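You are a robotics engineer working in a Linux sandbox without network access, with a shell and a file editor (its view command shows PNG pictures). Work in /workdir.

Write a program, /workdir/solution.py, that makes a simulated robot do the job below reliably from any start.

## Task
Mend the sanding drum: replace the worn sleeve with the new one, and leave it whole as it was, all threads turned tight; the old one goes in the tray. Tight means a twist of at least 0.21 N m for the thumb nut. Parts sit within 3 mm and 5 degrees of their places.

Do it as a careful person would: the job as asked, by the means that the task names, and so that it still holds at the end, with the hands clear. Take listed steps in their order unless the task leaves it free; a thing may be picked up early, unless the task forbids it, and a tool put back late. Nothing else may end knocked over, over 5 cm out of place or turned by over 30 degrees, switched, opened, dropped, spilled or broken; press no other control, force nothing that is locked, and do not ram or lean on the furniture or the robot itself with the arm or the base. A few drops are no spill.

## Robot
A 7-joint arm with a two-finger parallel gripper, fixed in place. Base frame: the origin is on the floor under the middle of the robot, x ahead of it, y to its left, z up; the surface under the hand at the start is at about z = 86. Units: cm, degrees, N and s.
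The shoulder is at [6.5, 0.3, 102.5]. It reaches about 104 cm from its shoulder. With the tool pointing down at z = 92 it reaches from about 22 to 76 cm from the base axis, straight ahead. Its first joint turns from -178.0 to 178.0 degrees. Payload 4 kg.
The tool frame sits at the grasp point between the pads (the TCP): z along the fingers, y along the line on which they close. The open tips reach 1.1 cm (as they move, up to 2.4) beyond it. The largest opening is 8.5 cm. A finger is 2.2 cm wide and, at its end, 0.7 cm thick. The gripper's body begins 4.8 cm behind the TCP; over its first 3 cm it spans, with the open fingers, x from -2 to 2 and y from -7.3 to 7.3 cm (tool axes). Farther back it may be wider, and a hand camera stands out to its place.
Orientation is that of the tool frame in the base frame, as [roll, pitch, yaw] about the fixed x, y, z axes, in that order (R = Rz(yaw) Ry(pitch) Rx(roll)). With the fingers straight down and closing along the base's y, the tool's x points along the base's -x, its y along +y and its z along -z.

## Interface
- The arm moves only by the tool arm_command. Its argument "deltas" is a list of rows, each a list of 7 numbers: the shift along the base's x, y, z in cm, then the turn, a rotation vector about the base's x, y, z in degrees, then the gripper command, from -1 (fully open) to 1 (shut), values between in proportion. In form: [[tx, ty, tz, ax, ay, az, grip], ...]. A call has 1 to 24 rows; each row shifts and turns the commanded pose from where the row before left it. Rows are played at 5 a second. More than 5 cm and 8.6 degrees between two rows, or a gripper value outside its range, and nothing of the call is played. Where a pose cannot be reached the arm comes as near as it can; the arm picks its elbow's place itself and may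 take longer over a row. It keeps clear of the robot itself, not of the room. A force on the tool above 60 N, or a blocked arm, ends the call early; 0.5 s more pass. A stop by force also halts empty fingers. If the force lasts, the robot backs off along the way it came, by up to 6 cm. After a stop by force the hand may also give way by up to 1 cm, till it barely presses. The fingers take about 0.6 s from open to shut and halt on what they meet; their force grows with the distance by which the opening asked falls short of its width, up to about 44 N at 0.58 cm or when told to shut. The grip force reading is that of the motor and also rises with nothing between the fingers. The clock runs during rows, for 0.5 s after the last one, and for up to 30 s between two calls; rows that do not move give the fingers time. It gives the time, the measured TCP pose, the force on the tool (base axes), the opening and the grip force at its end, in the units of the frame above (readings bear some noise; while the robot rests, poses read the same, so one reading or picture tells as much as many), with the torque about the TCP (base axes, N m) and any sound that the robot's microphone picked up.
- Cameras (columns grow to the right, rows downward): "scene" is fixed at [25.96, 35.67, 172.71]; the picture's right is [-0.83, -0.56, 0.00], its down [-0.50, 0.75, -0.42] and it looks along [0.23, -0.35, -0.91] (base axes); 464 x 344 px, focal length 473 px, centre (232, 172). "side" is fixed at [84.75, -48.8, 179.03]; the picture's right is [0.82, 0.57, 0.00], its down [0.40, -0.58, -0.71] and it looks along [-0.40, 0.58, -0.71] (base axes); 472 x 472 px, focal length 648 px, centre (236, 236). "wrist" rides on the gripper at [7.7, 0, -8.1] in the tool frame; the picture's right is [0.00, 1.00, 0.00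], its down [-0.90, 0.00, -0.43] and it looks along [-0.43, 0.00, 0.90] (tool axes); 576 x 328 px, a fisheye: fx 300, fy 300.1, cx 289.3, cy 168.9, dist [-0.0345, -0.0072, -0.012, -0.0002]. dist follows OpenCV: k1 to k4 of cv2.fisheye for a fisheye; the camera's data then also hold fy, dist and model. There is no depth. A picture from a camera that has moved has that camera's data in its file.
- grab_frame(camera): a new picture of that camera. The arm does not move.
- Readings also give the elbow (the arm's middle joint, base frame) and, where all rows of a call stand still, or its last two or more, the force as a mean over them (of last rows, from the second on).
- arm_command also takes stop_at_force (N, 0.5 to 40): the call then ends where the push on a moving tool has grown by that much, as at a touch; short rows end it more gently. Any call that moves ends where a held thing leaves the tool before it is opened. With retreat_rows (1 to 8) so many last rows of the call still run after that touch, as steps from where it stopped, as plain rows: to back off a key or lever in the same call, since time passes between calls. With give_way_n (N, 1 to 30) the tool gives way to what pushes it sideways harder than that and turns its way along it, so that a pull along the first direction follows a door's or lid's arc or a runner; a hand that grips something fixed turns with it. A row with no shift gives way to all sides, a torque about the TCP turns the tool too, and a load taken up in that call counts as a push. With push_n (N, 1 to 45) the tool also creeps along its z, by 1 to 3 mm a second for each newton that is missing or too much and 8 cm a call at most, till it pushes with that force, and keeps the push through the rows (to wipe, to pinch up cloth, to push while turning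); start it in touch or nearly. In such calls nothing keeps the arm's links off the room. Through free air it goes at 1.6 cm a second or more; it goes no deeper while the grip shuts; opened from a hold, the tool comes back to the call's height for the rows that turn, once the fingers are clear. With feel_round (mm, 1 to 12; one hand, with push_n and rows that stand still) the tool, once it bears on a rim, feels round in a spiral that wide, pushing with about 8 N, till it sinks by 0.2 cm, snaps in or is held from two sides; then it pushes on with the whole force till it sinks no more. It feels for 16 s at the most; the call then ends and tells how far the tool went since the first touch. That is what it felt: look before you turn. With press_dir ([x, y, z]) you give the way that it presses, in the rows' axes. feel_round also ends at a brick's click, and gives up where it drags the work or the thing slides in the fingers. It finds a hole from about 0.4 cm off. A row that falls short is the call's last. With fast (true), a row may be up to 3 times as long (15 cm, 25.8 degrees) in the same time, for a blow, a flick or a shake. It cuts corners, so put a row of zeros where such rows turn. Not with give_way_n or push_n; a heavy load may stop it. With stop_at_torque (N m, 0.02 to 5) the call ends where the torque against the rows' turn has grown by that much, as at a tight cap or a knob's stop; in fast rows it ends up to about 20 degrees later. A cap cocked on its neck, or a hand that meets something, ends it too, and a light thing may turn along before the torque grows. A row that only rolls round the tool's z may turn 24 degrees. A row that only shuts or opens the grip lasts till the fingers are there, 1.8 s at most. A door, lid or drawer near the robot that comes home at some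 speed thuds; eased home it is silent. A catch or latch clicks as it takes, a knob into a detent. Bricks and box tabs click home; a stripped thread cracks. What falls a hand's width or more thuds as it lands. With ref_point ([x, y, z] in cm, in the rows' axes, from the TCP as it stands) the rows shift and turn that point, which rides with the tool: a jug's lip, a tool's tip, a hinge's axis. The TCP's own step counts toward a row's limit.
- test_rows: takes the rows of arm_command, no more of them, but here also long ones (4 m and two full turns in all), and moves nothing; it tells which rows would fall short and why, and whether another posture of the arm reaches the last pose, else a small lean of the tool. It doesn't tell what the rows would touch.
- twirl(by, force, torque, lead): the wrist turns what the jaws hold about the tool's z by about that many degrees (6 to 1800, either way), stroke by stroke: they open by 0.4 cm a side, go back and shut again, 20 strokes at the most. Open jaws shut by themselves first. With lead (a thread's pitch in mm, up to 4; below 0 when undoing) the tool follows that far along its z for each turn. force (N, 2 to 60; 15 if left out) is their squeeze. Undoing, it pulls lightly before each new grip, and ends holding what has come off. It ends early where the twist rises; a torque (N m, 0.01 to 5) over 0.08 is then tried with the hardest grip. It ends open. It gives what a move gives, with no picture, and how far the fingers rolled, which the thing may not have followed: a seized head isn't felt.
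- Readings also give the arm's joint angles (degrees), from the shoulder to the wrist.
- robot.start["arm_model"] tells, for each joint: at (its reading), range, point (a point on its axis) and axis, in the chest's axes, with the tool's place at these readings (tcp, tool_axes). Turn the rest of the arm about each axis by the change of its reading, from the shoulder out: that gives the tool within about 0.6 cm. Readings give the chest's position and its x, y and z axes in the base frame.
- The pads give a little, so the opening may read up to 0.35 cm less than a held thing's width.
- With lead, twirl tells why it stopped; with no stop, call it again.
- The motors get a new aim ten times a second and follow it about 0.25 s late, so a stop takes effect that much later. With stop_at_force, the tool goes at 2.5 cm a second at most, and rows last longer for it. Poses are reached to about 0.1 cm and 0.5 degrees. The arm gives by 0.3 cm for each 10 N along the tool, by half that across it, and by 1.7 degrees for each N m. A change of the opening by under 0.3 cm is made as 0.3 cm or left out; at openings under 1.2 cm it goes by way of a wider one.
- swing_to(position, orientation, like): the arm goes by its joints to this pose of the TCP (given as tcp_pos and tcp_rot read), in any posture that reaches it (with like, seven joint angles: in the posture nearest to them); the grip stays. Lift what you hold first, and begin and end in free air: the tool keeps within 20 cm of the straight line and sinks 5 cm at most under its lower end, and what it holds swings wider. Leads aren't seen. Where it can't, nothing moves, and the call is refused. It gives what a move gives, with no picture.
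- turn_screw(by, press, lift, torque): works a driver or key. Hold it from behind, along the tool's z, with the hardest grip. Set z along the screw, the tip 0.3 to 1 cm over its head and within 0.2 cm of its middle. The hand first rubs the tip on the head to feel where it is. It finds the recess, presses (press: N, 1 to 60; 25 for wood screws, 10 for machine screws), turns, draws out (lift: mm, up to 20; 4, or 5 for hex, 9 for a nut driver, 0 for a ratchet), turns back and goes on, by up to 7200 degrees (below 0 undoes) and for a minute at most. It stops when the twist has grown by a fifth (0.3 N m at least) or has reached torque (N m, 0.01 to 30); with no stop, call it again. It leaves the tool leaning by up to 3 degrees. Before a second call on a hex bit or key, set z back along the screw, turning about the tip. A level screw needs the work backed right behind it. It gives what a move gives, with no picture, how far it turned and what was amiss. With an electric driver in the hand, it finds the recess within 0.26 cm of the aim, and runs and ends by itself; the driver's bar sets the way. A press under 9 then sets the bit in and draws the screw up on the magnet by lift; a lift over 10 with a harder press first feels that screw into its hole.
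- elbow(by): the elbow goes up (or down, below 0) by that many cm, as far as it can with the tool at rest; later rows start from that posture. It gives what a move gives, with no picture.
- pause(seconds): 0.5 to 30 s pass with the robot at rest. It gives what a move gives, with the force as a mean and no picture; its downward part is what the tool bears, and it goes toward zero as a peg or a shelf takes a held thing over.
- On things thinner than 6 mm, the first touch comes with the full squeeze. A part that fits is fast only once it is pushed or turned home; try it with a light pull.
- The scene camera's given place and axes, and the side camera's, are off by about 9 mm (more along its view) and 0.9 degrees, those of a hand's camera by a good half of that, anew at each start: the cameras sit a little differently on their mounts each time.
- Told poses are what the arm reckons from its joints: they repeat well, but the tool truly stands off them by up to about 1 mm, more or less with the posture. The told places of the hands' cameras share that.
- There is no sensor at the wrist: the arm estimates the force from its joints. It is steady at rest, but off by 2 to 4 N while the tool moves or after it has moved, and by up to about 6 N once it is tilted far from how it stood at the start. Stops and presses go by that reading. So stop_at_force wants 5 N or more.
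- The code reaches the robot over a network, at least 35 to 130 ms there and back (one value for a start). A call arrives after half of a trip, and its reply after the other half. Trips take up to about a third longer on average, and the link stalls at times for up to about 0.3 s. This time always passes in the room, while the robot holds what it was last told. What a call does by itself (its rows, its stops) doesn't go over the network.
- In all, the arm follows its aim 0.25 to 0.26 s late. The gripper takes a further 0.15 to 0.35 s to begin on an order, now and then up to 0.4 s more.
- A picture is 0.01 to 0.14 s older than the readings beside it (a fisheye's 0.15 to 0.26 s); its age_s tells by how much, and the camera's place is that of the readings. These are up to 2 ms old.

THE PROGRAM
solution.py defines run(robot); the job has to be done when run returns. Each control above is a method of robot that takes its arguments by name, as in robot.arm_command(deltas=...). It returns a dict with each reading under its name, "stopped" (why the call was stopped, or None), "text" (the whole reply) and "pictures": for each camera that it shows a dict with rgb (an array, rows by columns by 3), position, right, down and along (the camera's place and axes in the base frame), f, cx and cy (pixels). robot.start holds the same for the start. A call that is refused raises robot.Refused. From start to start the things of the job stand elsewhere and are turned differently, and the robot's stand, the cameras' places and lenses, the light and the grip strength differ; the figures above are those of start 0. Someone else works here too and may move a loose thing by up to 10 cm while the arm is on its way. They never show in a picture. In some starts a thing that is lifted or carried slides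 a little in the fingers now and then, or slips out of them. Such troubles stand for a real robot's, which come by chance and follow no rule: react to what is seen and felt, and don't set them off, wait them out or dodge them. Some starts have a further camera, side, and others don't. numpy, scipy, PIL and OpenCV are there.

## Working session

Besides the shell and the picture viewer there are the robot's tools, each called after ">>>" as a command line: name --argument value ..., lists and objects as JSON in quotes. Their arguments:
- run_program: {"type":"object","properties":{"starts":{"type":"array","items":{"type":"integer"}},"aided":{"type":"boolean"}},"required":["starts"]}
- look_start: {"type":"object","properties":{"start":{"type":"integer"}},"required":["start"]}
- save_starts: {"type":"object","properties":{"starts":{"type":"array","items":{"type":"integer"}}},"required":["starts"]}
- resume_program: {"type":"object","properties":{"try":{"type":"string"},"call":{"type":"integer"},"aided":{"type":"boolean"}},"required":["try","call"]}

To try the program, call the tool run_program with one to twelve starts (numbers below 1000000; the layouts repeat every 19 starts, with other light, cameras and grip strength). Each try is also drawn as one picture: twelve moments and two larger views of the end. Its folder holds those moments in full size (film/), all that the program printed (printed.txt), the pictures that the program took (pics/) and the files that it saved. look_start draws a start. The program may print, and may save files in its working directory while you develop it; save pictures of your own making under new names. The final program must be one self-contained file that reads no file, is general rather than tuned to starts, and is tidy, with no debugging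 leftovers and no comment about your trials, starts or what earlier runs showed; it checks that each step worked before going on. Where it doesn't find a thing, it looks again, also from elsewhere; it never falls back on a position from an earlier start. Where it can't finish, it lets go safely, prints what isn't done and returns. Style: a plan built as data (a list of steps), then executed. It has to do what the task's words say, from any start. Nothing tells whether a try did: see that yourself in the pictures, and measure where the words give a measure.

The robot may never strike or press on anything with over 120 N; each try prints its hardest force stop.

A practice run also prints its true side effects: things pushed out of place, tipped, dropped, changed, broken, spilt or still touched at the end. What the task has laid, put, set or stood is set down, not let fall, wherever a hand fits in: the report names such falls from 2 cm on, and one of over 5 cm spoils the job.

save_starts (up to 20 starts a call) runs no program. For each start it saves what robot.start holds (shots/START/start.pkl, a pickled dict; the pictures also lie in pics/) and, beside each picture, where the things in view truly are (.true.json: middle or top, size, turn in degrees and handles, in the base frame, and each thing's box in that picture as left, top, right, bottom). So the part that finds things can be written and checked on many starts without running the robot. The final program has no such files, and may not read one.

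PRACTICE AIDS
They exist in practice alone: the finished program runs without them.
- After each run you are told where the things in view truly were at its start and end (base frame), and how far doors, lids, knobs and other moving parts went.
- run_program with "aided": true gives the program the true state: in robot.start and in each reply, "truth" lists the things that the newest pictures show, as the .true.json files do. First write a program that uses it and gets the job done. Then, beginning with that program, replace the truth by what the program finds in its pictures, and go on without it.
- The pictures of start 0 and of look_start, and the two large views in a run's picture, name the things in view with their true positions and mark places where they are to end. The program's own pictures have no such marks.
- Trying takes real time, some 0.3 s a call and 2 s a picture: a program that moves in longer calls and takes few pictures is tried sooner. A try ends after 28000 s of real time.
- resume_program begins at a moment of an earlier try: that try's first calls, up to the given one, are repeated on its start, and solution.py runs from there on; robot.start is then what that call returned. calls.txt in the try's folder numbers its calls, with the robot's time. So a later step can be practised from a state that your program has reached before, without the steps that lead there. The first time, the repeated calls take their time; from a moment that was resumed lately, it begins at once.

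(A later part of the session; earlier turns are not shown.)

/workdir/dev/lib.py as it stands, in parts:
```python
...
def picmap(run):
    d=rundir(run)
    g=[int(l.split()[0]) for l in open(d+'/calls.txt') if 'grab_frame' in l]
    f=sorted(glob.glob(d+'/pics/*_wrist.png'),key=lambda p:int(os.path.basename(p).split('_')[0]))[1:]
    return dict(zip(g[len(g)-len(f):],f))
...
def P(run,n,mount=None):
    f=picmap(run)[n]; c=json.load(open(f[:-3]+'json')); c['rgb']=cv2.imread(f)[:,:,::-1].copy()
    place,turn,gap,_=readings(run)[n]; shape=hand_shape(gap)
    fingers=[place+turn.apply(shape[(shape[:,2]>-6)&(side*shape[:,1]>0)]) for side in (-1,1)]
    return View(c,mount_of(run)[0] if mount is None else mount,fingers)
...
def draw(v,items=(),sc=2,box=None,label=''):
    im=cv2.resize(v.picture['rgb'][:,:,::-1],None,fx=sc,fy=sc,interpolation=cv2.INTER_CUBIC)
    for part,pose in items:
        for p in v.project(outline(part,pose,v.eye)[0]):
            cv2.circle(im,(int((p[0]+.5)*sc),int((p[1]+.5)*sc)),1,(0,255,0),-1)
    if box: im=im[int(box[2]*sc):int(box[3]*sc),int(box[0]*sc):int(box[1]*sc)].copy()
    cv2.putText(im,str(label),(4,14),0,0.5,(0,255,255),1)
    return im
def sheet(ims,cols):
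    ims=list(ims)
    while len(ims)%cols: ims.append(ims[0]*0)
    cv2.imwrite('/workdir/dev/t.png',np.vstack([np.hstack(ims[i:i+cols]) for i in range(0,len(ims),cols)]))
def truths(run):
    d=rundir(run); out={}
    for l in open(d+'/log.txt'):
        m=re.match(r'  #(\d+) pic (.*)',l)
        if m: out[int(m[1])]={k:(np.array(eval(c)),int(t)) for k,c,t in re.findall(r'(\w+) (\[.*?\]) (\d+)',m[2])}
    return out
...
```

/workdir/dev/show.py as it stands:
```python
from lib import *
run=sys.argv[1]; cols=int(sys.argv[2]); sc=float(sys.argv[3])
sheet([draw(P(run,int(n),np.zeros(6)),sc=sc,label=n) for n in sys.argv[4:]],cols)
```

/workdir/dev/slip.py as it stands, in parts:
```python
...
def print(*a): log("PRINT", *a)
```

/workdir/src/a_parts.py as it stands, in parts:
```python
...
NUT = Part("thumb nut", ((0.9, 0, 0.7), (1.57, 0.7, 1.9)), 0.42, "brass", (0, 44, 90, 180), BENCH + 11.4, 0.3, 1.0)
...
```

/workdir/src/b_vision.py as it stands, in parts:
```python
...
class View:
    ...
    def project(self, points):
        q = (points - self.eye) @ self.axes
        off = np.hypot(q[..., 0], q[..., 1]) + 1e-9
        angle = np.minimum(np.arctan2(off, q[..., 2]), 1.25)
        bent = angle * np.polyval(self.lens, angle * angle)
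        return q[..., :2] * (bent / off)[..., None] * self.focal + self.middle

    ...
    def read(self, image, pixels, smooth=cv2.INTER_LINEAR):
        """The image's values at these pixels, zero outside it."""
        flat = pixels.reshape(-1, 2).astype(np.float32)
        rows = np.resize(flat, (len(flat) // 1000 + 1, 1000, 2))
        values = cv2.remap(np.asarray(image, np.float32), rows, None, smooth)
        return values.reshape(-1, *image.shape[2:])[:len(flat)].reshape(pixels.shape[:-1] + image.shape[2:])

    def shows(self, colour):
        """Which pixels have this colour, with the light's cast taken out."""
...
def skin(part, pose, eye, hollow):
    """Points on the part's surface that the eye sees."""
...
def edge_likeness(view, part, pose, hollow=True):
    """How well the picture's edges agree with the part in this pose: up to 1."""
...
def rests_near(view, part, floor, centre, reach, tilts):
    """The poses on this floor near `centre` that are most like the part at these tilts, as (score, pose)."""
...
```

>>> run_program --starts '[22,32,33,34,35,36,37,38,39,40,41,42]' --aided true

```text
start 22: the program ran to its end; ended at 847 s after 388 calls; force stops 0; side effects: none; picture: runs/019_start22/film.png
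truly, at the start (base frame, cm): new sleeve middle [38.6, 9.2, 88.5], turned -175.0 degrees; pressure plate middle [47.4, 13.0, 95.6], turned -90.0 degrees; blue collar middle [47.4, 13.0, 96.8], turned -90.0 degrees; thumb nut middle [47.4, 13.0, 98.3], turned -90.0 degrees; worn sleeve middle [47.4, 13.0, 92.5], turned -90.0 degrees; drum scrap top [48.2, 27.9, 86.4], turned 72.0 degrees; tray middle [48.2, 27.9, 87.2], turned 72.0 degrees; pencil middle [60.5, 28.0, 86.4], turned -85.0 degrees
truly, at the end (base frame, cm): new sleeve middle [47.4, 13.0, 92.5], turned -138.0 degrees; pressure plate middle [47.3, 13.0, 95.6], turned -95.0 degrees; blue collar middle [47.4, 13.0, 96.8], turned -95.0 degrees; thumb nut middle [47.4, 13.0, 98.3], turned -63.0 degrees; worn sleeve middle [48.2, 27.7, 88.9], turned -72.0 degrees; drum scrap top [48.2, 27.9, 86.4], turned 72.0 degrees; tray middle [48.2, 27.9, 87.2], turned 72.0 degrees; vice jaw middle [33.4, -10.0, 93.0], slid to 0.0 (shut 0.0, open 8.0); open wax tin middle [65.0, 5.0, 87.1], turned -90.0 degrees; pencil middle [60.5, 28.0, 86.4], turned -85.0 degrees; vice screw bar middle [25.9, -10.0, 90.6], turned to 0.0 degrees (shut 0.0, open 200.0); sander switch middle [79.5, 10.0, 91.5], turned to -10.0 degrees (shut -10.0, open 10.0); sanding disc middle [82.6, 24.0, 99.0], turned to 0.0 degrees (shut 0.0, open 360.0)
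truly, parts that move: sander switch turns from -10 (shut) to 10 (open) degrees: -10 at the start, -10 to -10 on the way, -10 at the end; sanding disc turns from 0 (shut) to 360 (open) degrees: 0 at the start, 0 to 0 on the way, 0 at the end; vice jaw slides from 0 (shut) to 80 (open) mm: 0 at the start, 0 to 0 on the way, 0 at the end; vice screw bar turns from 0 (shut) to 200 (open) degrees: 0 at the start, 0 to 0 on the way, 0 at the end
put back the pressure plate: the arm did not arrive (stopped in row 9: the held thing left the tool; the commanded pose is now the measured one)
The drum is mended.

start 32: the program ran to its end; ended at 724 s after 351 calls; force stops 0; side effects: none; picture: runs/019_start32/film.png
truly, at the start (base frame, cm): new sleeve middle [64.9, 38.2, 88.5], turned -168.0 degrees; pressure plate middle [62.4, 13.0, 95.6], turned -90.0 degrees; blue collar middle [62.4, 13.0, 96.8], turned -90.0 degrees; thumb nut middle [62.4, 13.0, 98.3], turned -90.0 degrees; worn sleeve middle [62.4, 13.0, 92.5], turned -90.0 degrees; drum scrap top [57.7, 26.5, 86.4], turned -93.0 degrees; tray middle [57.7, 26.5, 87.2], turned -93.0 degrees; vice jaw middle [48.4, -10.0, 93.0], slid to 0.0 (shut 0.0, open 8.0); vice screw bar middle [40.9, -10.0, 90.6], turned to 0.0 degrees (shut 0.0, open 200.0)
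truly, at the end (base frame, cm): new sleeve middle [62.4, 13.0, 92.5], turned 127.0 degrees; pressure plate middle [62.4, 13.0, 95.6], turned -91.0 degrees; blue collar middle [62.5, 13.0, 96.8], turned -90.0 degrees; thumb nut middle [62.4, 13.0, 98.3], turned -156.0 degrees; worn sleeve middle [58.1, 26.6, 88.9], turned -91.0 degrees; drum scrap top [57.7, 26.5, 86.4], turned -93.0 degrees; tray middle [57.7, 26.5, 87.2], turned -93.0 degrees; vice jaw middle [48.4, -10.0, 93.0], slid to 0.0 (shut 0.0, open 8.0); open wax tin middle [80.0, 5.0, 87.1], turned -90.0 degrees; pencil middle [75.5, 28.0, 86.4], turned -85.0 degrees; vice screw bar middle [40.9, -10.0, 90.6], turned to 0.0 degrees (shut 0.0, open 200.0); sander switch middle [94.5, 10.0, 91.5], turned to -10.0 degrees (shut -10.0, open 10.0); sanding disc middle [97.6, 24.0, 99.0], turned to 0.0 degrees (shut 0.0, open 360.0)
truly, parts that move: vice jaw slides from 0 (shut) to 80 (open) mm: 0 at the start, 0 to 0 on the way, 0 at the end; vice screw bar turns from 0 (shut) to 200 (open) degrees: 0 at the start, 0 to 0 on the way, 0 at the end; sander switch turns from -10 (shut) to 10 (open) degrees: -10 at the start, -10 to -10 on the way, -10 at the end; sanding disc turns from 0 (shut) to 360 (open) degrees: 0 at the start, 0 to 0 on the way, 0 at the end
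The drum is mended.

start 33: the program ran to its end; ended at 728 s after 338 calls; force stops 0; side effects: none; picture: runs/019_start33/film.png
truly, at the start (base frame, cm): new sleeve middle [68.9, 8.5, 88.5], turned -140.0 degrees; pressure plate middle [62.4, -2.0, 95.6], turned -90.0 degrees; blue collar middle [62.4, -2.0, 96.8], turned -90.0 degrees; thumb nut middle [62.4, -2.0, 98.3], turned -90.0 degrees; worn sleeve middle [62.4, -2.0, 92.5], turned -90.0 degrees; drum scrap top [56.5, 10.0, 86.4], turned -75.0 degrees; vice screw bar middle [40.9, -25.0, 90.6], turned to 0.0 degrees (shut 0.0, open 200.0); vice jaw middle [48.4, -25.0, 93.0], slid to 0.0 (shut 0.0, open 8.0); tray middle [56.5, 10.0, 87.2], turned -75.0 degrees
truly, at the end (base frame, cm): new sleeve middle [62.4, -2.0, 92.5], turned -150.0 degrees; pressure plate middle [62.4, -2.0, 95.6], turned -105.0 degrees; blue collar middle [62.4, -1.9, 96.8], turned 118.0 degrees; thumb nut middle [62.4, -2.0, 98.3], turned 13.0 degrees; worn sleeve middle [56.6, 9.9, 88.9], turned -77.0 degrees; drum scrap top [56.5, 10.0, 86.4], turned -75.0 degrees; tray middle [56.5, 10.0, 87.2], turned -75.0 degrees; vice jaw middle [48.4, -25.0, 93.0], slid to 0.0 (shut 0.0, open 8.0); open wax tin middle [80.0, -10.0, 87.1], turned -90.0 degrees; pencil middle [75.5, 13.0, 86.4], turned -85.0 degrees; vice screw bar middle [40.9, -25.0, 90.6], turned to 0.0 degrees (shut 0.0, open 200.0); sander switch middle [94.5, -5.0, 91.5], turned to -10.0 degrees (shut -10.0, open 10.0); sanding disc middle [97.6, 9.0, 99.0], turned to 0.0 degrees (shut 0.0, open 360.0)
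truly, parts that move: vice screw bar turns from 0 (shut) to 200 (open) degrees: 0 at the start, 0 to 0 on the way, 0 at the end; vice jaw slides from 0 (shut) to 80 (open) mm: 0 at the start, 0 to 0 on the way, 0 at the end; sanding disc turns from 0 (shut) to 360 (open) degrees: 0 at the start, 0 to 0 on the way, 0 at the end; sander switch turns from -10 (shut) to 10 (open) degrees: -10 at the start, -10 to -10 on the way, -10 at the end
The drum is mended.

start 34: the program ran to its end; ended at 676 s after 328 calls; force stops 0; side effects: none; picture: runs/019_start34/film.png
truly, at the start (base frame, cm): new sleeve middle [56.5, 39.5, 88.5], turned 159.0 degrees; pressure plate middle [52.4, 13.0, 95.6], turned -90.0 degrees; blue collar middle [52.4, 13.0, 96.8], turned -90.0 degrees; thumb nut middle [52.4, 13.0, 98.3], turned -90.0 degrees; worn sleeve middle [52.4, 13.0, 92.5], turned -90.0 degrees; drum scrap top [45.8, 28.6, 86.4], turned -97.0 degrees; tray middle [45.8, 28.6, 87.2], turned -97.0 degrees; pencil middle [65.5, 28.0, 86.4], turned -85.0 degrees; vice jaw middle [38.4, -10.0, 93.0], slid to 0.0 (shut 0.0, open 8.0); pine offcut middle [67.0, 45.0, 87.0], turned -80.0 degrees
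truly, at the end (base frame, cm): new sleeve middle [52.4, 12.9, 92.5], turned 77.0 degrees; pressure plate middle [52.4, 13.0, 95.6], turned -97.0 degrees; blue collar middle [52.5, 13.0, 96.8], turned -97.0 degrees; thumb nut middle [52.4, 13.0, 98.3], turned -92.0 degrees; worn sleeve middle [45.9, 28.5, 88.9], turned -99.0 degrees; drum scrap top [45.9, 28.6, 86.4], turned -97.0 degrees; tray middle [45.9, 28.6, 87.2], turned -97.0 degrees; vice jaw middle [38.4, -10.0, 93.0], slid to 0.0 (shut 0.0, open 8.0); open wax tin middle [70.0, 5.0, 87.1], turned -90.0 degrees; pencil middle [65.5, 28.0, 86.4], turned -85.0 degrees; vice screw bar middle [30.9, -10.0, 90.6], turned to 0.0 degrees (shut 0.0, open 200.0); sander switch middle [84.5, 10.0, 91.5], turned to -10.0 degrees (shut -10.0, open 10.0); sanding disc middle [87.6, 24.0, 99.0], turned to 0.0 degrees (shut 0.0, open 360.0)
truly, parts that move: vice jaw slides from 0 (shut) to 80 (open) mm: 0 at the start, 0 to 0 on the way, 0 at the end; vice screw bar turns from 0 (shut) to 200 (open) degrees: 0 at the start, 0 to 0 on the way, 0 at the end; sanding disc turns from 0 (shut) to 360 (open) degrees: 0 at the start, 0 to 0 on the way, 0 at the end; sander switch turns from -10 (shut) to 10 (open) degrees: -10 at the start, -10 to -10 on the way, -10 at the end
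The drum is mended.

start 35: the program ran to its end; ended at 265 s after 139 calls; force stops 0; side effects: none; picture: runs/019_start35/film.png
truly, at the start (base frame, cm): new sleeve middle [54.1, 23.0, 88.5], turned -104.0 degrees; pressure plate middle [47.4, 13.0, 95.6], turned -90.0 degrees; blue collar middle [47.4, 13.0, 96.8], turned -90.0 degrees; thumb nut middle [47.4, 13.0, 98.3], turned -90.0 degrees; worn sleeve middle [47.4, 13.0, 92.5], turned -90.0 degrees; drum scrap top [42.5, 25.6, 86.4], turned -75.0 degrees; tray middle [42.5, 25.6, 87.2], turned -75.0 degrees; vice jaw middle [33.4, -10.0, 93.0], slid to 0.0 (shut 0.0, open 8.0); vice screw bar middle [25.9, -10.0, 90.6], turned to 0.0 degrees (shut 0.0, open 200.0); pencil middle [60.5, 28.0, 86.4], turned -85.0 degrees; open wax tin middle [65.0, 5.0, 87.1], turned -90.0 degrees
truly, at the end (base frame, cm): new sleeve middle [54.1, 23.0, 88.5], turned -104.0 degrees; pressure plate middle [47.4, 13.0, 95.6], turned -90.0 degrees; blue collar middle [47.4, 13.0, 96.8], turned -90.0 degrees; thumb nut middle [47.4, 13.0, 98.3], turned -90.0 degrees; worn sleeve middle [47.4, 13.0, 92.5], turned -90.0 degrees; drum scrap top [42.5, 25.6, 86.4], turned -75.0 degrees; tray middle [42.5, 25.6, 87.2], turned -75.0 degrees; open wax tin middle [65.0, 5.0, 87.1], turned -90.0 degrees; pencil middle [60.5, 28.0, 86.4], turned -85.0 degrees; vice jaw middle [33.4, -10.0, 93.0], slid to 0.0 (shut 0.0, open 8.0); vice screw bar middle [25.9, -10.0, 90.6], turned to 0.0 degrees (shut 0.0, open 200.0); sanding disc middle [82.5, 24.0, 99.0], turned to 0.0 degrees (shut 0.0, open 360.0); pine offcut middle [62.0, 45.0, 87.0], turned -80.0 degrees; finishing sponge middle [68.0, -18.0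, 87.6]; wooden mallet middle [76.0, -3.0, 89.0], turned 2.0 degrees; dowel pin middle [72.0, 45.6, 89.4], turned -90.0 degrees
truly, parts that move: vice jaw slides from 0 (shut) to 80 (open) mm: 0 at the start, 0 to 0 on the way, 0 at the end; vice screw bar turns from 0 (shut) to 200 (open) degrees: 0 at the start, 0 to 0 on the way, 0 at the end; sander switch turns from -10 (shut) to 10 (open) degrees: -10 at the start, -10 to -10 on the way, -10 at the end; sanding disc turns from 0 (shut) to 360 (open) degrees: 0 at the start, 0 to 0 on the way, 0 at the end
find the drum: the thumb nut was not made out from close by
find the drum: the thumb nut was not made out from close by
find the drum: the thumb nut was not made out from close by
find the drum: the thumb nut was not made out from close by
find the drum: the thumb nut was not made out from close by
find the drum: the thumb nut was not made out from close by
Not done: find the drum; find the tray and the new sleeve; take off the thumb nut; take off the blue collar; take off the pressure plate; put the worn

start 36: the program ran to its end; ended at 708 s after 351 calls; force stops 0; side effects: none; picture: runs/019_start36/film.png
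truly, at the start (base frame, cm): new sleeve middle [58.2, 19.8, 88.5], turned 176.0 degrees; pressure plate middle [52.4, 8.0, 95.6], turned -90.0 degrees; blue collar middle [52.4, 8.0, 96.8], turned -90.0 degrees; thumb nut middle [52.4, 8.0, 98.3], turned -90.0 degrees; worn sleeve middle [52.4, 8.0, 92.5], turned -90.0 degrees; drum scrap top [49.2, 31.2, 86.4], turned -84.0 degrees; vice jaw middle [38.4, -15.0, 93.0], slid to 0.0 (shut 0.0, open 8.0); vice screw bar middle [30.9, -15.0, 90.6], turned to 0.0 degrees (shut 0.0, open 200.0); open wax tin middle [70.0, 0.0, 87.1], turned -90.0 degrees; tray middle [49.2, 31.2, 87.2], turned -84.0 degrees
truly, at the end (base frame, cm): new sleeve middle [52.4, 8.0, 92.5], turned -166.0 degrees; pressure plate middle [52.4, 8.0, 95.6], turned -90.0 degrees; blue collar middle [52.4, 8.0, 96.8], turned -92.0 degrees; thumb nut middle [52.4, 8.0, 98.3], turned 166.0 degrees; worn sleeve middle [49.4, 31.2, 88.9], turned -80.0 degrees; drum scrap top [49.2, 31.2, 86.4], turned -84.0 degrees; vice jaw middle [38.4, -15.0, 93.0], slid to 0.0 (shut 0.0, open 8.0); open wax tin middle [70.0, 0.0, 87.1], turned -90.0 degrees; pencil middle [65.5, 23.0, 86.4], turned -85.0 degrees; tray middle [49.2, 31.2, 87.2], turned -84.0 degrees; vice screw bar middle [30.9, -15.0, 90.6], turned to 0.0 degrees (shut 0.0, open 200.0); sander switch middle [84.5, 5.0, 91.5], turned to -10.0 degrees (shut -10.0, open 10.0); sanding disc middle [87.6, 19.0, 99.0], turned to 0.0 degrees (shut 0.0, open 360.0)
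truly, parts that move: vice jaw slides from 0 (shut) to 80 (open) mm: 0 at the start, 0 to 0 on the way, 0 at the end; vice screw bar turns from 0 (shut) to 200 (open) degrees: 0 at the start, 0 to 0 on the way, 0 at the end; sanding disc turns from 0 (shut) to 360 (open) degrees: 0 at the start, 0 to 0 on the way, 0 at the end; sander switch turns from -10 (shut) to 10 (open) degrees: -10 at the start, -10 to -10 on the way, -10 at the end
The drum is mended.

start 37: the program ran to its end; ended at 712 s after 335 calls; force stops 0; side effects: none; picture: runs/019_start37/film.png
truly, at the start (base frame, cm): new sleeve middle [66.5, 22.4, 88.5], turned -17.0 degrees; pressure plate middle [62.4, 8.0, 95.6], turned -90.0 degrees; blue collar middle [62.4, 8.0, 96.8], turned -90.0 degrees; thumb nut middle [62.4, 8.0, 98.3], turned -90.0 degrees; worn sleeve middle [62.4, 8.0, 92.5], turned -90.0 degrees; drum scrap top [55.3, 17.6, 86.4], turned -81.0 degrees; vice jaw middle [48.4, -15.0, 93.0], slid to 0.0 (shut 0.0, open 8.0); vice screw bar middle [40.9, -15.0, 90.6], turned to 0.0 degrees (shut 0.0, open 200.0)
truly, at the end (base frame, cm): new sleeve middle [62.4, 8.0, 92.5], turned -90.0 degrees; pressure plate middle [62.4, 8.0, 95.6], turned 179.0 degrees; blue collar middle [62.4, 8.0, 96.8], turned -92.0 degrees; thumb nut middle [62.4, 8.0, 98.3], turned -131.0 degrees; worn sleeve middle [55.4, 17.5, 88.9], turned -64.0 degrees; drum scrap top [55.3, 17.6, 86.4], turned -81.0 degrees; tray middle [55.3, 17.6, 87.2], turned -81.0 degrees; vice jaw middle [48.4, -15.0, 93.0], slid to 0.0 (shut 0.0, open 8.0); open wax tin middle [80.0, 0.0, 87.1], turned -90.0 degrees; pencil middle [75.5, 23.0, 86.4], turned -85.0 degrees; vice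 screw bar middle [40.9, -15.0, 90.6], turned to 0.0 degrees (shut 0.0, open 200.0); sander switch middle [94.5, 5.0, 91.5], turned to -10.0 degrees (shut -10.0, open 10.0); sanding disc middle [97.6, 19.0, 99.0], turned to 0.0 degrees (shut 0.0, open 360.0)
truly, parts that move: vice jaw slides from 0 (shut) to 80 (open) mm: 0 at the start, 0 to 0 on the way, 0 at the end; vice screw bar turns from 0 (shut) to 200 (open) degrees: 0 at the start, 0 to 0 on the way, 0 at the end; sander switch turns from -10 (shut) to 10 (open) degrees: -10 at the start, -10 to -10 on the way, -10 at the end; sanding disc turns from 0 (shut) to 360 (open) degrees: 0 at the start, 0 to 0 on the way, 0 at the end
The drum is mended.

start 38: the program ran to its end; ended at 718 s after 347 calls; force stops 0; side effects: none; picture: runs/019_start38/film.png
truly, at the start (base frame, cm): new sleeve middle [58.3, 21.5, 88.5], turned -117.0 degrees; pressure plate middle [52.4, 8.0, 95.6], turned -90.0 degrees; blue collar middle [52.4, 8.0, 96.8], turned -90.0 degrees; thumb nut middle [52.4, 8.0, 98.3], turned -90.0 degrees; worn sleeve middle [52.4, 8.0, 92.5], turned -90.0 degrees; drum scrap top [45.7, 23.3, 86.4], turned -92.0 degrees; tray middle [45.7, 23.3, 87.2], turned -92.0 degrees
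truly, at the end (base frame, cm): new sleeve middle [52.4, 8.0, 92.5], turned -85.0 degrees; pressure plate middle [52.4, 8.0, 95.6], turned -14.0 degrees; blue collar middle [52.4, 8.0, 96.8], turned -100.0 degrees; thumb nut middle [52.4, 8.0, 98.3], turned 126.0 degrees; worn sleeve middle [45.6, 23.4, 88.9], turned -85.0 degrees; drum scrap top [45.7, 23.3, 86.4], turned -92.0 degrees; tray middle [45.7, 23.3, 87.2], turned -92.0 degrees; vice jaw middle [38.4, -15.0, 93.0], slid to 0.0 (shut 0.0, open 8.0); open wax tin middle [70.0, 0.0, 87.1], turned -90.0 degrees; pencil middle [65.5, 23.0, 86.4], turned -85.0 degrees; vice screw bar middle [30.9, -15.0, 90.6], turned to 0.0 degrees (shut 0.0, open 200.0); sander switch middle [84.5, 5.0, 91.5], turned to -10.0 degrees (shut -10.0, open 10.0); sanding disc middle [87.6, 19.0, 99.0], turned to 0.0 degrees (shut 0.0, open 360.0)
truly, parts that move: vice jaw slides from 0 (shut) to 80 (open) mm: 0 at the start, 0 to 0 on the way, 0 at the end; sanding disc turns from 0 (shut) to 360 (open) degrees: 0 at the start, 0 to 0 on the way, 0 at the end; sander switch turns from -10 (shut) to 10 (open) degrees: -10 at the start, -10 to -10 on the way, -10 at the end; vice screw bar turns from 0 (shut) to 200 (open) degrees: 0 at the start, 0 to 0 on the way, 0 at the end
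The drum is mended.

start 39: the program ran to its end; ended at 784 s after 363 calls; force stops 0; side effects: none; picture: runs/019_start39/film.png
truly, at the start (base frame, cm): new sleeve middle [57.6, 21.3, 88.5], turned -60.0 degrees; pressure plate middle [52.4, 13.0, 95.6], turned -90.0 degrees; blue collar middle [52.4, 13.0, 96.8], turned -90.0 degrees; thumb nut middle [52.4, 13.0, 98.3], turned -90.0 degrees; worn sleeve middle [52.4, 13.0, 92.5], turned -90.0 degrees; drum scrap top [44.8, 22.4, 86.4], turned -89.0 degrees; vice jaw middle [38.4, -10.0, 93.0], slid to 0.0 (shut 0.0, open 8.0); vice screw bar middle [30.9, -10.0, 90.6], turned to 0.0 degrees (shut 0.0, open 200.0); tray middle [44.8, 22.4, 87.2], turned -89.0 degrees
truly, at the end (base frame, cm): new sleeve middle [52.4, 13.0, 92.5], turned -52.0 degrees; pressure plate middle [52.4, 13.0, 95.6], turned -97.0 degrees; blue collar middle [52.4, 13.0, 96.8], turned -144.0 degrees; thumb nut middle [52.4, 13.0, 98.3], turned -19.0 degrees; worn sleeve middle [44.8, 22.3, 88.9], turned -103.0 degrees; drum scrap top [44.8, 22.4, 86.4], turned -89.0 degrees; tray middle [44.8, 22.4, 87.2], turned -89.0 degrees; vice jaw middle [38.4, -10.0, 93.0], slid to 0.0 (shut 0.0, open 8.0); open wax tin middle [70.0, 5.0, 87.1], turned -90.0 degrees; pencil middle [65.5, 28.0, 86.4], turned -85.0 degrees; vice screw bar middle [30.9, -10.0, 90.6], turned to 0.0 degrees (shut 0.0, open 200.0); sander switch middle [84.5, 10.0, 91.5], turned to -10.0 degrees (shut -10.0, open 10.0); sanding disc middle [87.6, 24.0, 99.0], turned to 0.0 degrees (shut 0.0, open 360.0)
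truly, parts that move: vice jaw slides from 0 (shut) to 80 (open) mm: 0 at the start, 0 to 0 on the way, 0 at the end; vice screw bar turns from 0 (shut) to 200 (open) degrees: 0 at the start, 0 to 0 on the way, 0 at the end; sander switch turns from -10 (shut) to 10 (open) degrees: -10 at the start, -10 to -10 on the way, -10 at the end; sanding disc turns from 0 (shut) to 360 (open) degrees: 0 at the start, 0 to 0 on the way, 0 at the end
take off the blue collar: the arm did not arrive (stopped in row 18: the held thing left the tool; the commanded pose is now the measured one)
take off the pressure plate: the pressure plate has slipped out of the fingers
The drum is mended.

start 40: the program ran to its end; ended at 754 s after 355 calls; force stops 0; side effects: none; picture: runs/019_start40/film.png
truly, at the start (base frame, cm): new sleeve middle [54.1, 12.5, 88.5], turned 177.0 degrees; pressure plate middle [62.4, 3.0, 95.6], turned -90.0 degrees; blue collar middle [62.4, 3.0, 96.8], turned -90.0 degrees; thumb nut middle [62.4, 3.0, 98.3], turned -90.0 degrees; worn sleeve middle [62.4, 3.0, 92.5], turned -90.0 degrees; drum scrap top [65.7, 17.9, 86.4], turned -67.0 degrees; vice jaw middle [48.4, -20.0, 93.0], slid to 0.0 (shut 0.0, open 8.0); vice screw bar middle [40.9, -20.0, 90.6], turned to 0.0 degrees (shut 0.0, open 200.0)
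truly, at the end (base frame, cm): new sleeve middle [62.3, 3.0, 92.5], turned -165.0 degrees; pressure plate middle [62.3, 3.0, 95.6], turned -90.0 degrees; blue collar middle [62.4, 3.0, 96.8], turned -90.0 degrees; thumb nut middle [62.4, 3.0, 98.3], turned -153.0 degrees; worn sleeve middle [65.6, 17.8, 88.9], turned -77.0 degrees; drum scrap top [65.7, 17.9, 86.4], turned -67.0 degrees; tray middle [65.7, 17.9, 87.2], turned -67.0 degrees; vice jaw middle [48.4, -20.0, 93.0], slid to 0.0 (shut 0.0, open 8.0); open wax tin middle [80.0, -5.0, 87.1], turned -90.0 degrees; pencil middle [75.5, 18.0, 86.4], turned -85.0 degrees; vice screw bar middle [40.9, -20.0, 90.6], turned to 0.0 degrees (shut 0.0, open 200.0); sander switch middle [94.5, 0.0, 91.5], turned to -10.0 degrees (shut -10.0, open 10.0); sanding disc middle [97.5, 14.0, 99.0], turned to 0.0 degrees (shut 0.0, open 360.0)
truly, parts that move: vice jaw slides from 0 (shut) to 80 (open) mm: 0 at the start, 0 to 0 on the way, 0 at the end; vice screw bar turns from 0 (shut) to 200 (open) degrees: 0 at the start, 0 to 0 on the way, 0 at the end; sanding disc turns from 0 (shut) to 360 (open) degrees: 0 at the start, 0 to 0 on the way, 0 at the end; sander switch turns from -10 (shut) to 10 (open) degrees: -10 at the start, -10 to -10 on the way, -10 at the end
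The drum is mended.

start 41: the program ran to its end; ended at 963 s after 453 calls; force stops 0; side effects: none; picture: runs/019_start41/film.png
truly, at the start (base frame, cm): new sleeve middle [38.6, 9.2, 88.5], turned -175.0 degrees; pressure plate middle [47.4, 13.0, 95.6], turned -90.0 degrees; blue collar middle [47.4, 13.0, 96.8], turned -90.0 degrees; thumb nut middle [47.4, 13.0, 98.3], turned -90.0 degrees; worn sleeve middle [47.4, 13.0, 92.5], turned -90.0 degrees; drum scrap top [48.2, 27.9, 86.4], turned 72.0 degrees; vice jaw middle [33.4, -10.0, 93.0], slid to 0.0 (shut 0.0, open 8.0); vice screw bar middle [25.9, -10.0, 90.6], turned to 0.0 degrees (shut 0.0, open 200.0); open wax tin middle [65.0, 5.0, 87.1], turned -90.0 degrees
truly, at the end (base frame, cm): new sleeve middle [47.4, 13.0, 92.5], turned -140.0 degrees; pressure plate middle [47.4, 12.9, 95.6], turned -36.0 degrees; blue collar middle [47.4, 13.0, 96.8], turned -94.0 degrees; thumb nut middle [47.4, 13.0, 98.3], turned -129.0 degrees; worn sleeve middle [48.2, 27.7, 88.9], turned -89.0 degrees; drum scrap top [48.2, 27.9, 86.4], turned 72.0 degrees; tray middle [48.2, 27.9, 87.2], turned 72.0 degrees; vice jaw middle [33.4, -10.0, 93.0], slid to 0.0 (shut 0.0, open 8.0); open wax tin middle [65.0, 5.0, 87.1], turned -90.0 degrees; pencil middle [60.5, 28.0, 86.4], turned -85.0 degrees; vice screw bar middle [25.9, -10.0, 90.6], turned to 0.0 degrees (shut 0.0, open 200.0); sander switch middle [79.5, 10.0, 91.5], turned to -10.0 degrees (shut -10.0, open 10.0); sanding disc middle [82.6, 24.0, 99.0], turned to 0.0 degrees (shut 0.0, open 360.0)
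truly, parts that move: vice jaw slides from 0 (shut) to 80 (open) mm: 0 at the start, 0 to 0 on the way, 0 at the end; vice screw bar turns from 0 (shut) to 200 (open) degrees: 0 at the start, 0 to 0 on the way, 0 at the end; sander switch turns from -10 (shut) to 10 (open) degrees: -10 at the start, -10 to -10 on the way, -10 at the end; sanding disc turns from 0 (shut) to 360 (open) degrees: 0 at the start, 0 to 0 on the way, 0 at the end
start the thumb nut on its thread: the arm did not arrive (stopped in row 8: the held thing left the tool; the commanded pose is now the measured one)
start the thumb nut on its thread: the thumb nut is no longer where it was
The drum is mended.

start 42: the program ran to its end; ended at 752 s after 354 calls; force stops 0; side effects: none; picture: runs/019_start42/film.png
truly, at the start (base frame, cm): new sleeve middle [43.5, -3.3, 88.5], turned 16.0 degrees; pressure plate middle [52.4, -2.0, 95.6], turned -90.0 degrees; blue collar middle [52.4, -2.0, 96.8], turned -90.0 degrees; thumb nut middle [52.4, -2.0, 98.3], turned -90.0 degrees; worn sleeve middle [52.4, -2.0, 92.5], turned -90.0 degrees; drum scrap top [54.8, 11.5, 86.4], turned -116.0 degrees; tray middle [54.8, 11.5, 87.2], turned -116.0 degrees; pencil middle [65.5, 13.0, 86.4], turned -85.0 degrees; vice jaw middle [38.4, -25.0, 93.0], slid to 0.0 (shut 0.0, open 8.0)
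truly, at the end (base frame, cm): new sleeve middle [52.4, -2.0, 92.5], turned 48.0 degrees; pressure plate middle [52.3, -2.0, 95.6], turned -90.0 degrees; blue collar middle [52.3, -2.0, 96.8], turned -92.0 degrees; thumb nut middle [52.4, -2.0, 98.3], turned 10.0 degrees; worn sleeve middle [54.9, 11.5, 88.9], turned -74.0 degrees; drum scrap top [54.8, 11.4, 86.4], turned -116.0 degrees; tray middle [54.8, 11.4, 87.2], turned -116.0 degrees; vice jaw middle [38.4, -25.0, 93.0], slid to 0.0 (shut 0.0, open 8.0); open wax tin middle [70.0, -10.0, 87.1], turned -90.0 degrees; pencil middle [65.5, 13.0, 86.4], turned -85.0 degrees; vice screw bar middle [30.9, -25.0, 90.6], turned to 0.0 degrees (shut 0.0, open 200.0); sander switch middle [84.5, -5.0, 91.5], turned to -10.0 degrees (shut -10.0, open 10.0); sanding disc middle [87.6, 9.0, 99.0], turned to 0.0 degrees (shut 0.0, open 360.0)
truly, parts that move: vice jaw slides from 0 (shut) to 80 (open) mm: 0 at the start, 0 to 0 on the way, 0 at the end; sanding disc turns from 0 (shut) to 360 (open) degrees: 0 at the start, 0 to 0 on the way, 0 at the end; sander switch turns from -10 (shut) to 10 (open) degrees: -10 at the start, -10 to -10 on the way, -10 at the end; vice screw bar turns from 0 (shut) to 200 (open) degrees: 0 at the start, 0 to 0 on the way, 0 at the end
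The drum is mended.
```

```bash
cd /workdir/dev; cat > t20.py <<'E'
from lib import *
ims=[]
run=sys.argv[1]; T=truths(run)
ns=[n for n in picmap(run) if n<int(sys.argv[2])][-10:]
for n in ns:
    v=P(run,n,np.zeros(6)); g=np.array([*T[n]['thu'][0][:2],NUT.seat])
    r=[f for off in np.arange(-2.4,2.5,.6) for f in rests_near(v,NUT,NUT.seat+off,g,3,(0,))]
    s,p=max(r,key=lambda f:edge_likeness(v,NUT,f[1]))
    px=v.project(skin(NUT,p,v.eye,True))
    hue=(np.degrees(np.arctan2(-v.tint[...,1],v.tint[...,0]))+60)%360-60; sat=np.hypot(v.tint[...,0],v.tint[...,1])
    print(n,round(s,2),round(edge_likeness(v,NUT,p),2),'col',v.read(v.shows('brass'),px).mean().round(2),'open',v.read(v.open,px).mean().round(2),'hue',np.percentile(v.read(hue,px),[15,50,85]).round(),'sat',np.median(v.read(sat,px)).round(2),p.foot-g)
    ims.append(draw(v,[(NUT,p)],sc=.45,label=n))
sheet(ims,5)
E
python3 t20.py 019_start35 24
```

```text
5 0.92 0.92 col 0.97 open 1.0 hue [89. 90. 90.] sat 0.41 [-0.12 -0.11 -2.4 ]
7 0.84 0.84 col 0.92 open 1.0 hue [90. 90. 90.] sat 0.33 [-0.17 -0.22 -2.4 ]
9 0.0 0.5 col 0.36 open 1.0 hue [ 67.  90. 195.] sat 0.05 [-0.73 -0.4  -1.2 ]
11 0.0 0.38 col 0.16 open 1.0 hue [ 58.  99. 212.] sat 0.0 [-0.57  0.74 -1.2 ]
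13 0.0 0.42 col 0.19 open 1.0 hue [ 65.  99. 183.] sat 0.0 [-0.57  0.83 -1.2 ]
15 0.0 0.36 col 0.37 open 1.0 hue [ 66.  90. 176.] sat 0.02 [-0.78 -0.31 -1.2 ]
17 0.84 0.84 col 0.96 open 1.0 hue [64. 71. 84.] sat 0.67 [-0.8  -0.62 -1.2 ]
19 0.84 0.84 col 0.95 open 1.0 hue [71. 74. 88.] sat 0.68 [ 0.35 -0.34 -0.6 ]
21 0.78 0.78 col 0.85 open 1.0 hue [66. 69. 84.] sat 0.68 [ 0.37 -0.32 -0.6 ]
23 0.65 0.65 col 0.71 open 1.0 hue [77. 90. 92.] sat 0.23 [-0.83 -0.45 -1.2 ]
```

View /workdir/dev/t.png

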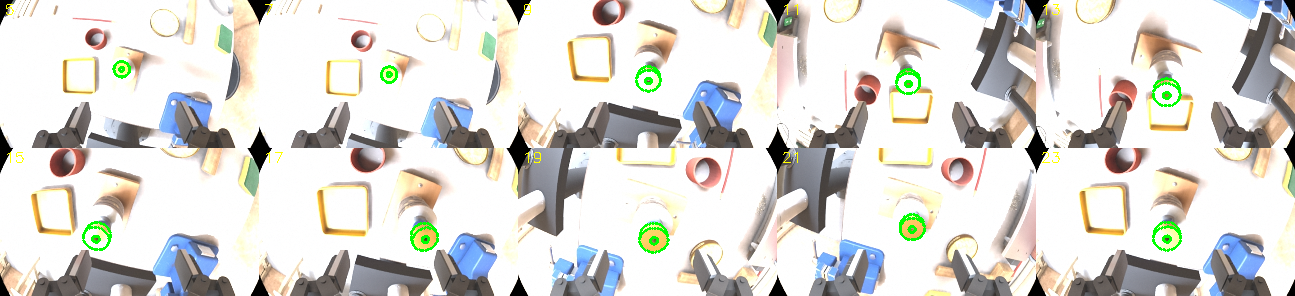

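```bash
cd /workdir/dev; python3 show.py 019_start35 2 1.1 7 9 13 19
```

```text
(no output)
```

View /workdir/dev/t.png

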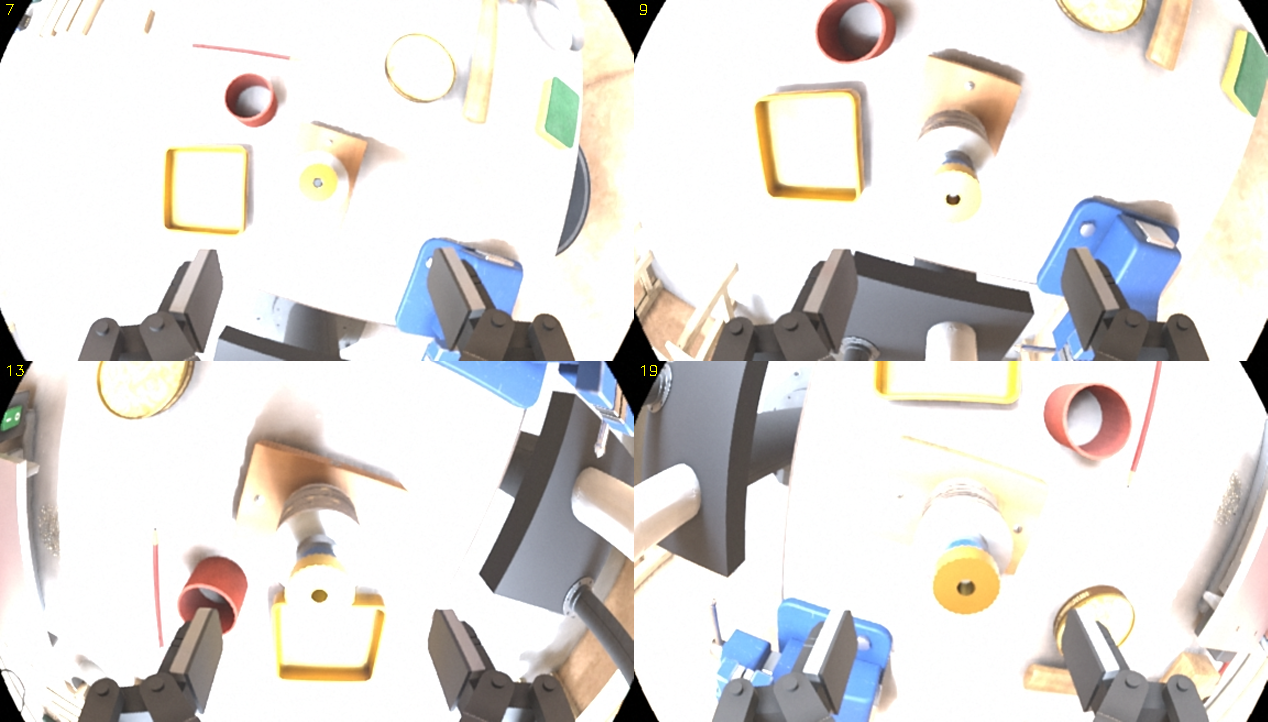

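>>> save_starts --starts '[1000,1001,1002,1003,1004,1005,1006,1007,1008,1009,1010,1011,1012,1013,1014,1015,1016,1017,1018,1019]'

```text
shots/1000: start.pkl, pics/000_scene.true.json, pics/000_wrist.true.json, pics/000_side.true.json
shots/1001: start.pkl, pics/000_scene.true.json, pics/000_wrist.true.json, pics/000_side.true.json
shots/1002: start.pkl, pics/000_scene.true.json, pics/000_wrist.true.json, pics/000_side.true.json
shots/1003: start.pkl, pics/000_scene.true.json, pics/000_wrist.true.json, pics/000_side.true.json
shots/1004: start.pkl, pics/000_scene.true.json, pics/000_wrist.true.json, pics/000_side.true.json
shots/1005: start.pkl, pics/000_scene.true.json, pics/000_wrist.true.json, pics/000_side.true.json
shots/1006: start.pkl, pics/000_scene.true.json, pics/000_wrist.true.json, pics/000_side.true.json
shots/1007: start.pkl, pics/000_scene.true.json, pics/000_wrist.true.json, pics/000_side.true.json
shots/1008: start.pkl, pics/000_scene.true.json, pics/000_wrist.true.json, pics/000_side.true.json
shots/1009: start.pkl, pics/000_scene.true.json, pics/000_wrist.true.json, pics/000_side.true.json
shots/1010: start.pkl, pics/000_scene.true.json, pics/000_wrist.true.json, pics/000_side.true.json
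shots/1011: start.pkl, pics/000_scene.true.json, pics/000_wrist.true.json, pics/000_side.true.json
shots/1012: start.pkl, pics/000_scene.true.json, pics/000_wrist.true.json, pics/000_side.true.json
shots/1013: start.pkl, pics/000_scene.true.json, pics/000_wrist.true.json, pics/000_side.true.json
shots/1014: start.pkl, pics/000_scene.true.json, pics/000_wrist.true.json, pics/000_side.true.json
shots/1015: start.pkl, pics/000_scene.true.json, pics/000_wrist.true.json, pics/000_side.true.json
shots/1016: start.pkl, pics/000_scene.true.json, pics/000_wrist.true.json, pics/000_side.true.json
shots/1017: start.pkl, pics/000_scene.true.json, pics/000_wrist.true.json, pics/000_side.true.json
shots/1018: start.pkl, pics/000_scene.true.json, pics/000_wrist.true.json, pics/000_side.true.json
shots/1019: start.pkl, pics/000_scene.true.json, pics/000_wrist.true.json, pics/000_side.true.json
```

```bash
cd /workdir && wc -l src/*.py && cat src/a_parts.py
```

```text
  145 src/a_parts.py
  426 src/b_vision.py
  214 src/c_arm.py
  784 src/d_job.py
 1569 total
"""Mend the sanding drum: swap its worn sleeve for the new one and put it together again.

The job is the list PLAN at the end of this file. Every step looks with the hand camera, acts,
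and checks its result. Lengths are in cm, angles in degrees, forces in N, twists in N m.
"""
from contextlib import suppress
from dataclasses import dataclass

import cv2
import numpy as np
from scipy import ndimage
from scipy.optimize import least_squares
from scipy.spatial.transform import Rotation

# ------------------------------------------------------------------------------------ the things

UP = np.array([0.0, 0.0, 1.0])
LEVEL = np.eye(3)[:2]
BENCH = 86.0
BLOCK_TOP = BENCH + 2.8
DRUM_TOP = BENCH + 9.0
SPINDLE_TOP = BENCH + 12.45
TRAY_SIDE, TRAY_RIM, TRAY_FLOOR = 10.5, BENCH + 2.5, BENCH + 0.4
THREAD_START = SPINDLE_TOP - 0.3
THREAD_PITCH = 0.125
TIGHT = 0.21


class Trouble(Exception):
    """An attempt at a step did not work out."""


def unit(v):
    return v / (np.linalg.norm(v, axis=-1, keepdims=True) + 1e-12)


def bearing(degrees):
    return np.array([np.cos(np.radians(degrees)), np.sin(np.radians(degrees)), 0.0])


def apart(a, b):
    """The level distance between places."""
    return np.linalg.norm(np.asarray(a)[..., :2] - np.asarray(b)[:2], axis=-1)


def wrapped(degrees, middle=0.0):
    """The same angle, within half a turn of `middle`."""
    return middle + (degrees - middle + 180) % 360 - 180


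@dataclass
class Pose:
    """Where a part is: the middle of its foot, and the direction from foot to top."""
    foot: np.ndarray
    axis: np.ndarray

    @property
    def tilt(self):
        return np.degrees(np.arccos(np.clip(self.axis[2], -1, 1)))

    @property
    def stands(self):
        return self.tilt < 20

    def pitch(self, heading):
        """How far the top leans over toward this heading."""
        return np.degrees(np.arctan2(self.axis @ bearing(heading), self.axis[2]))


def upright(xy, z):
    return Pose(np.array([xy[0], xy[1], z], float), UP)


@dataclass(frozen=True)
class Part:
    """A turned part: a stack of cylinders with a bore through it."""
    name: str
    tiers: tuple    # (radius, from, to) of each cylinder, measured from the foot
    bore: float     # radius of the hole
    colour: str
    rests: tuple    # the tilts at which it can lie on a level floor
    seat: float     # height of the foot when the part is in place on the drum
    tips: float     # how far above the foot the fingertips end in a grip
    squeeze: float  # how much narrower than the part the fingers are told to close

    @property
    def height(self):
        return self.tiers[-1][2]

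    @property
    def radius(self):
        return max(self.tiers)[0]

    @property
    def width(self):
        """The diameter by which it is gripped while it stands upright."""
        return 2 * self.tiers[-1][0]

    @property
    def plain(self):
        """Whether it is a plain tube, which has no top of its own."""
        return len(self.tiers) == 1

    @property
    def leans(self):
        """Some tilts at which it may lean on something."""
        return (25, 55) if self.plain else (20, 40, 65, 115, 140, 160)

    def middle(self, pose):
        return pose.foot + pose.axis * self.height / 2

    def lowest(self, pose):
        slant = np.linalg.norm(pose.axis[:2])
        return pose.foot[2] + min(at * pose.axis[2] - r * slant for r, *ends in self.tiers for at in ends)

    def resting(self, xy, floor, tilt=0, heading=0):
        """Its pose on a floor with its middle over xy, and its top tilted toward `heading`."""
        axis = np.cos(np.radians(tilt)) * UP + np.sin(np.radians(tilt)) * bearing(heading)
        foot = np.array([xy[0], xy[1], 0]) - axis * self.height / 2
        return Pose(foot + (floor - self.lowest(Pose(foot, axis))) * UP, axis)

    def readings(self, pose):
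        """The ways to read a pose, since a plain tube may be taken either way up."""
        ways = [pose, Pose(pose.foot + self.height * pose.axis, -pose.axis)] if self.plain else [pose]
        return [way for way in ways if way.stands] or ways


NUT = Part("thumb nut", ((0.9, 0, 0.7), (1.57, 0.7, 1.9)), 0.42, "brass", (0, 44, 90, 180), BENCH + 11.4, 0.3, 1.0)
COLLAR = Part("blue collar", ((1.1, 0, 1.1),), 0.43, "blue", (0, 90), BENCH + 10.3, 0.2, 1.0)
PLATE = Part("pressure plate", ((2.8, 0, 0.4), (1.4, 0.4, 1.3)), 0.42, "steel", (0, 180), DRUM_TOP, 0.6, 1.0)
WORN = Part("worn sleeve", ((2.74, 0, 5.0),), 2.5, "mottled", (0, 90), BENCH + 4.0, 3.1, 0.45)
NEW = Part("new sleeve", ((2.74, 0, 5.0),), 2.5, "red", (0, 90), BENCH + 4.0, 3.1, 0.45)


@dataclass
class Tray:
    middle: np.ndarray
    heading: float

    def depth(self, places):
        """How far inside the tray's outer wall these places lie; below zero outside it."""
        sides = np.array([bearing(self.heading), bearing(self.heading + 90)])[:, :2]
        return TRAY_SIDE / 2 - abs((np.asarray(places)[..., :2] - self.middle) @ sides.T).max(-1)
```

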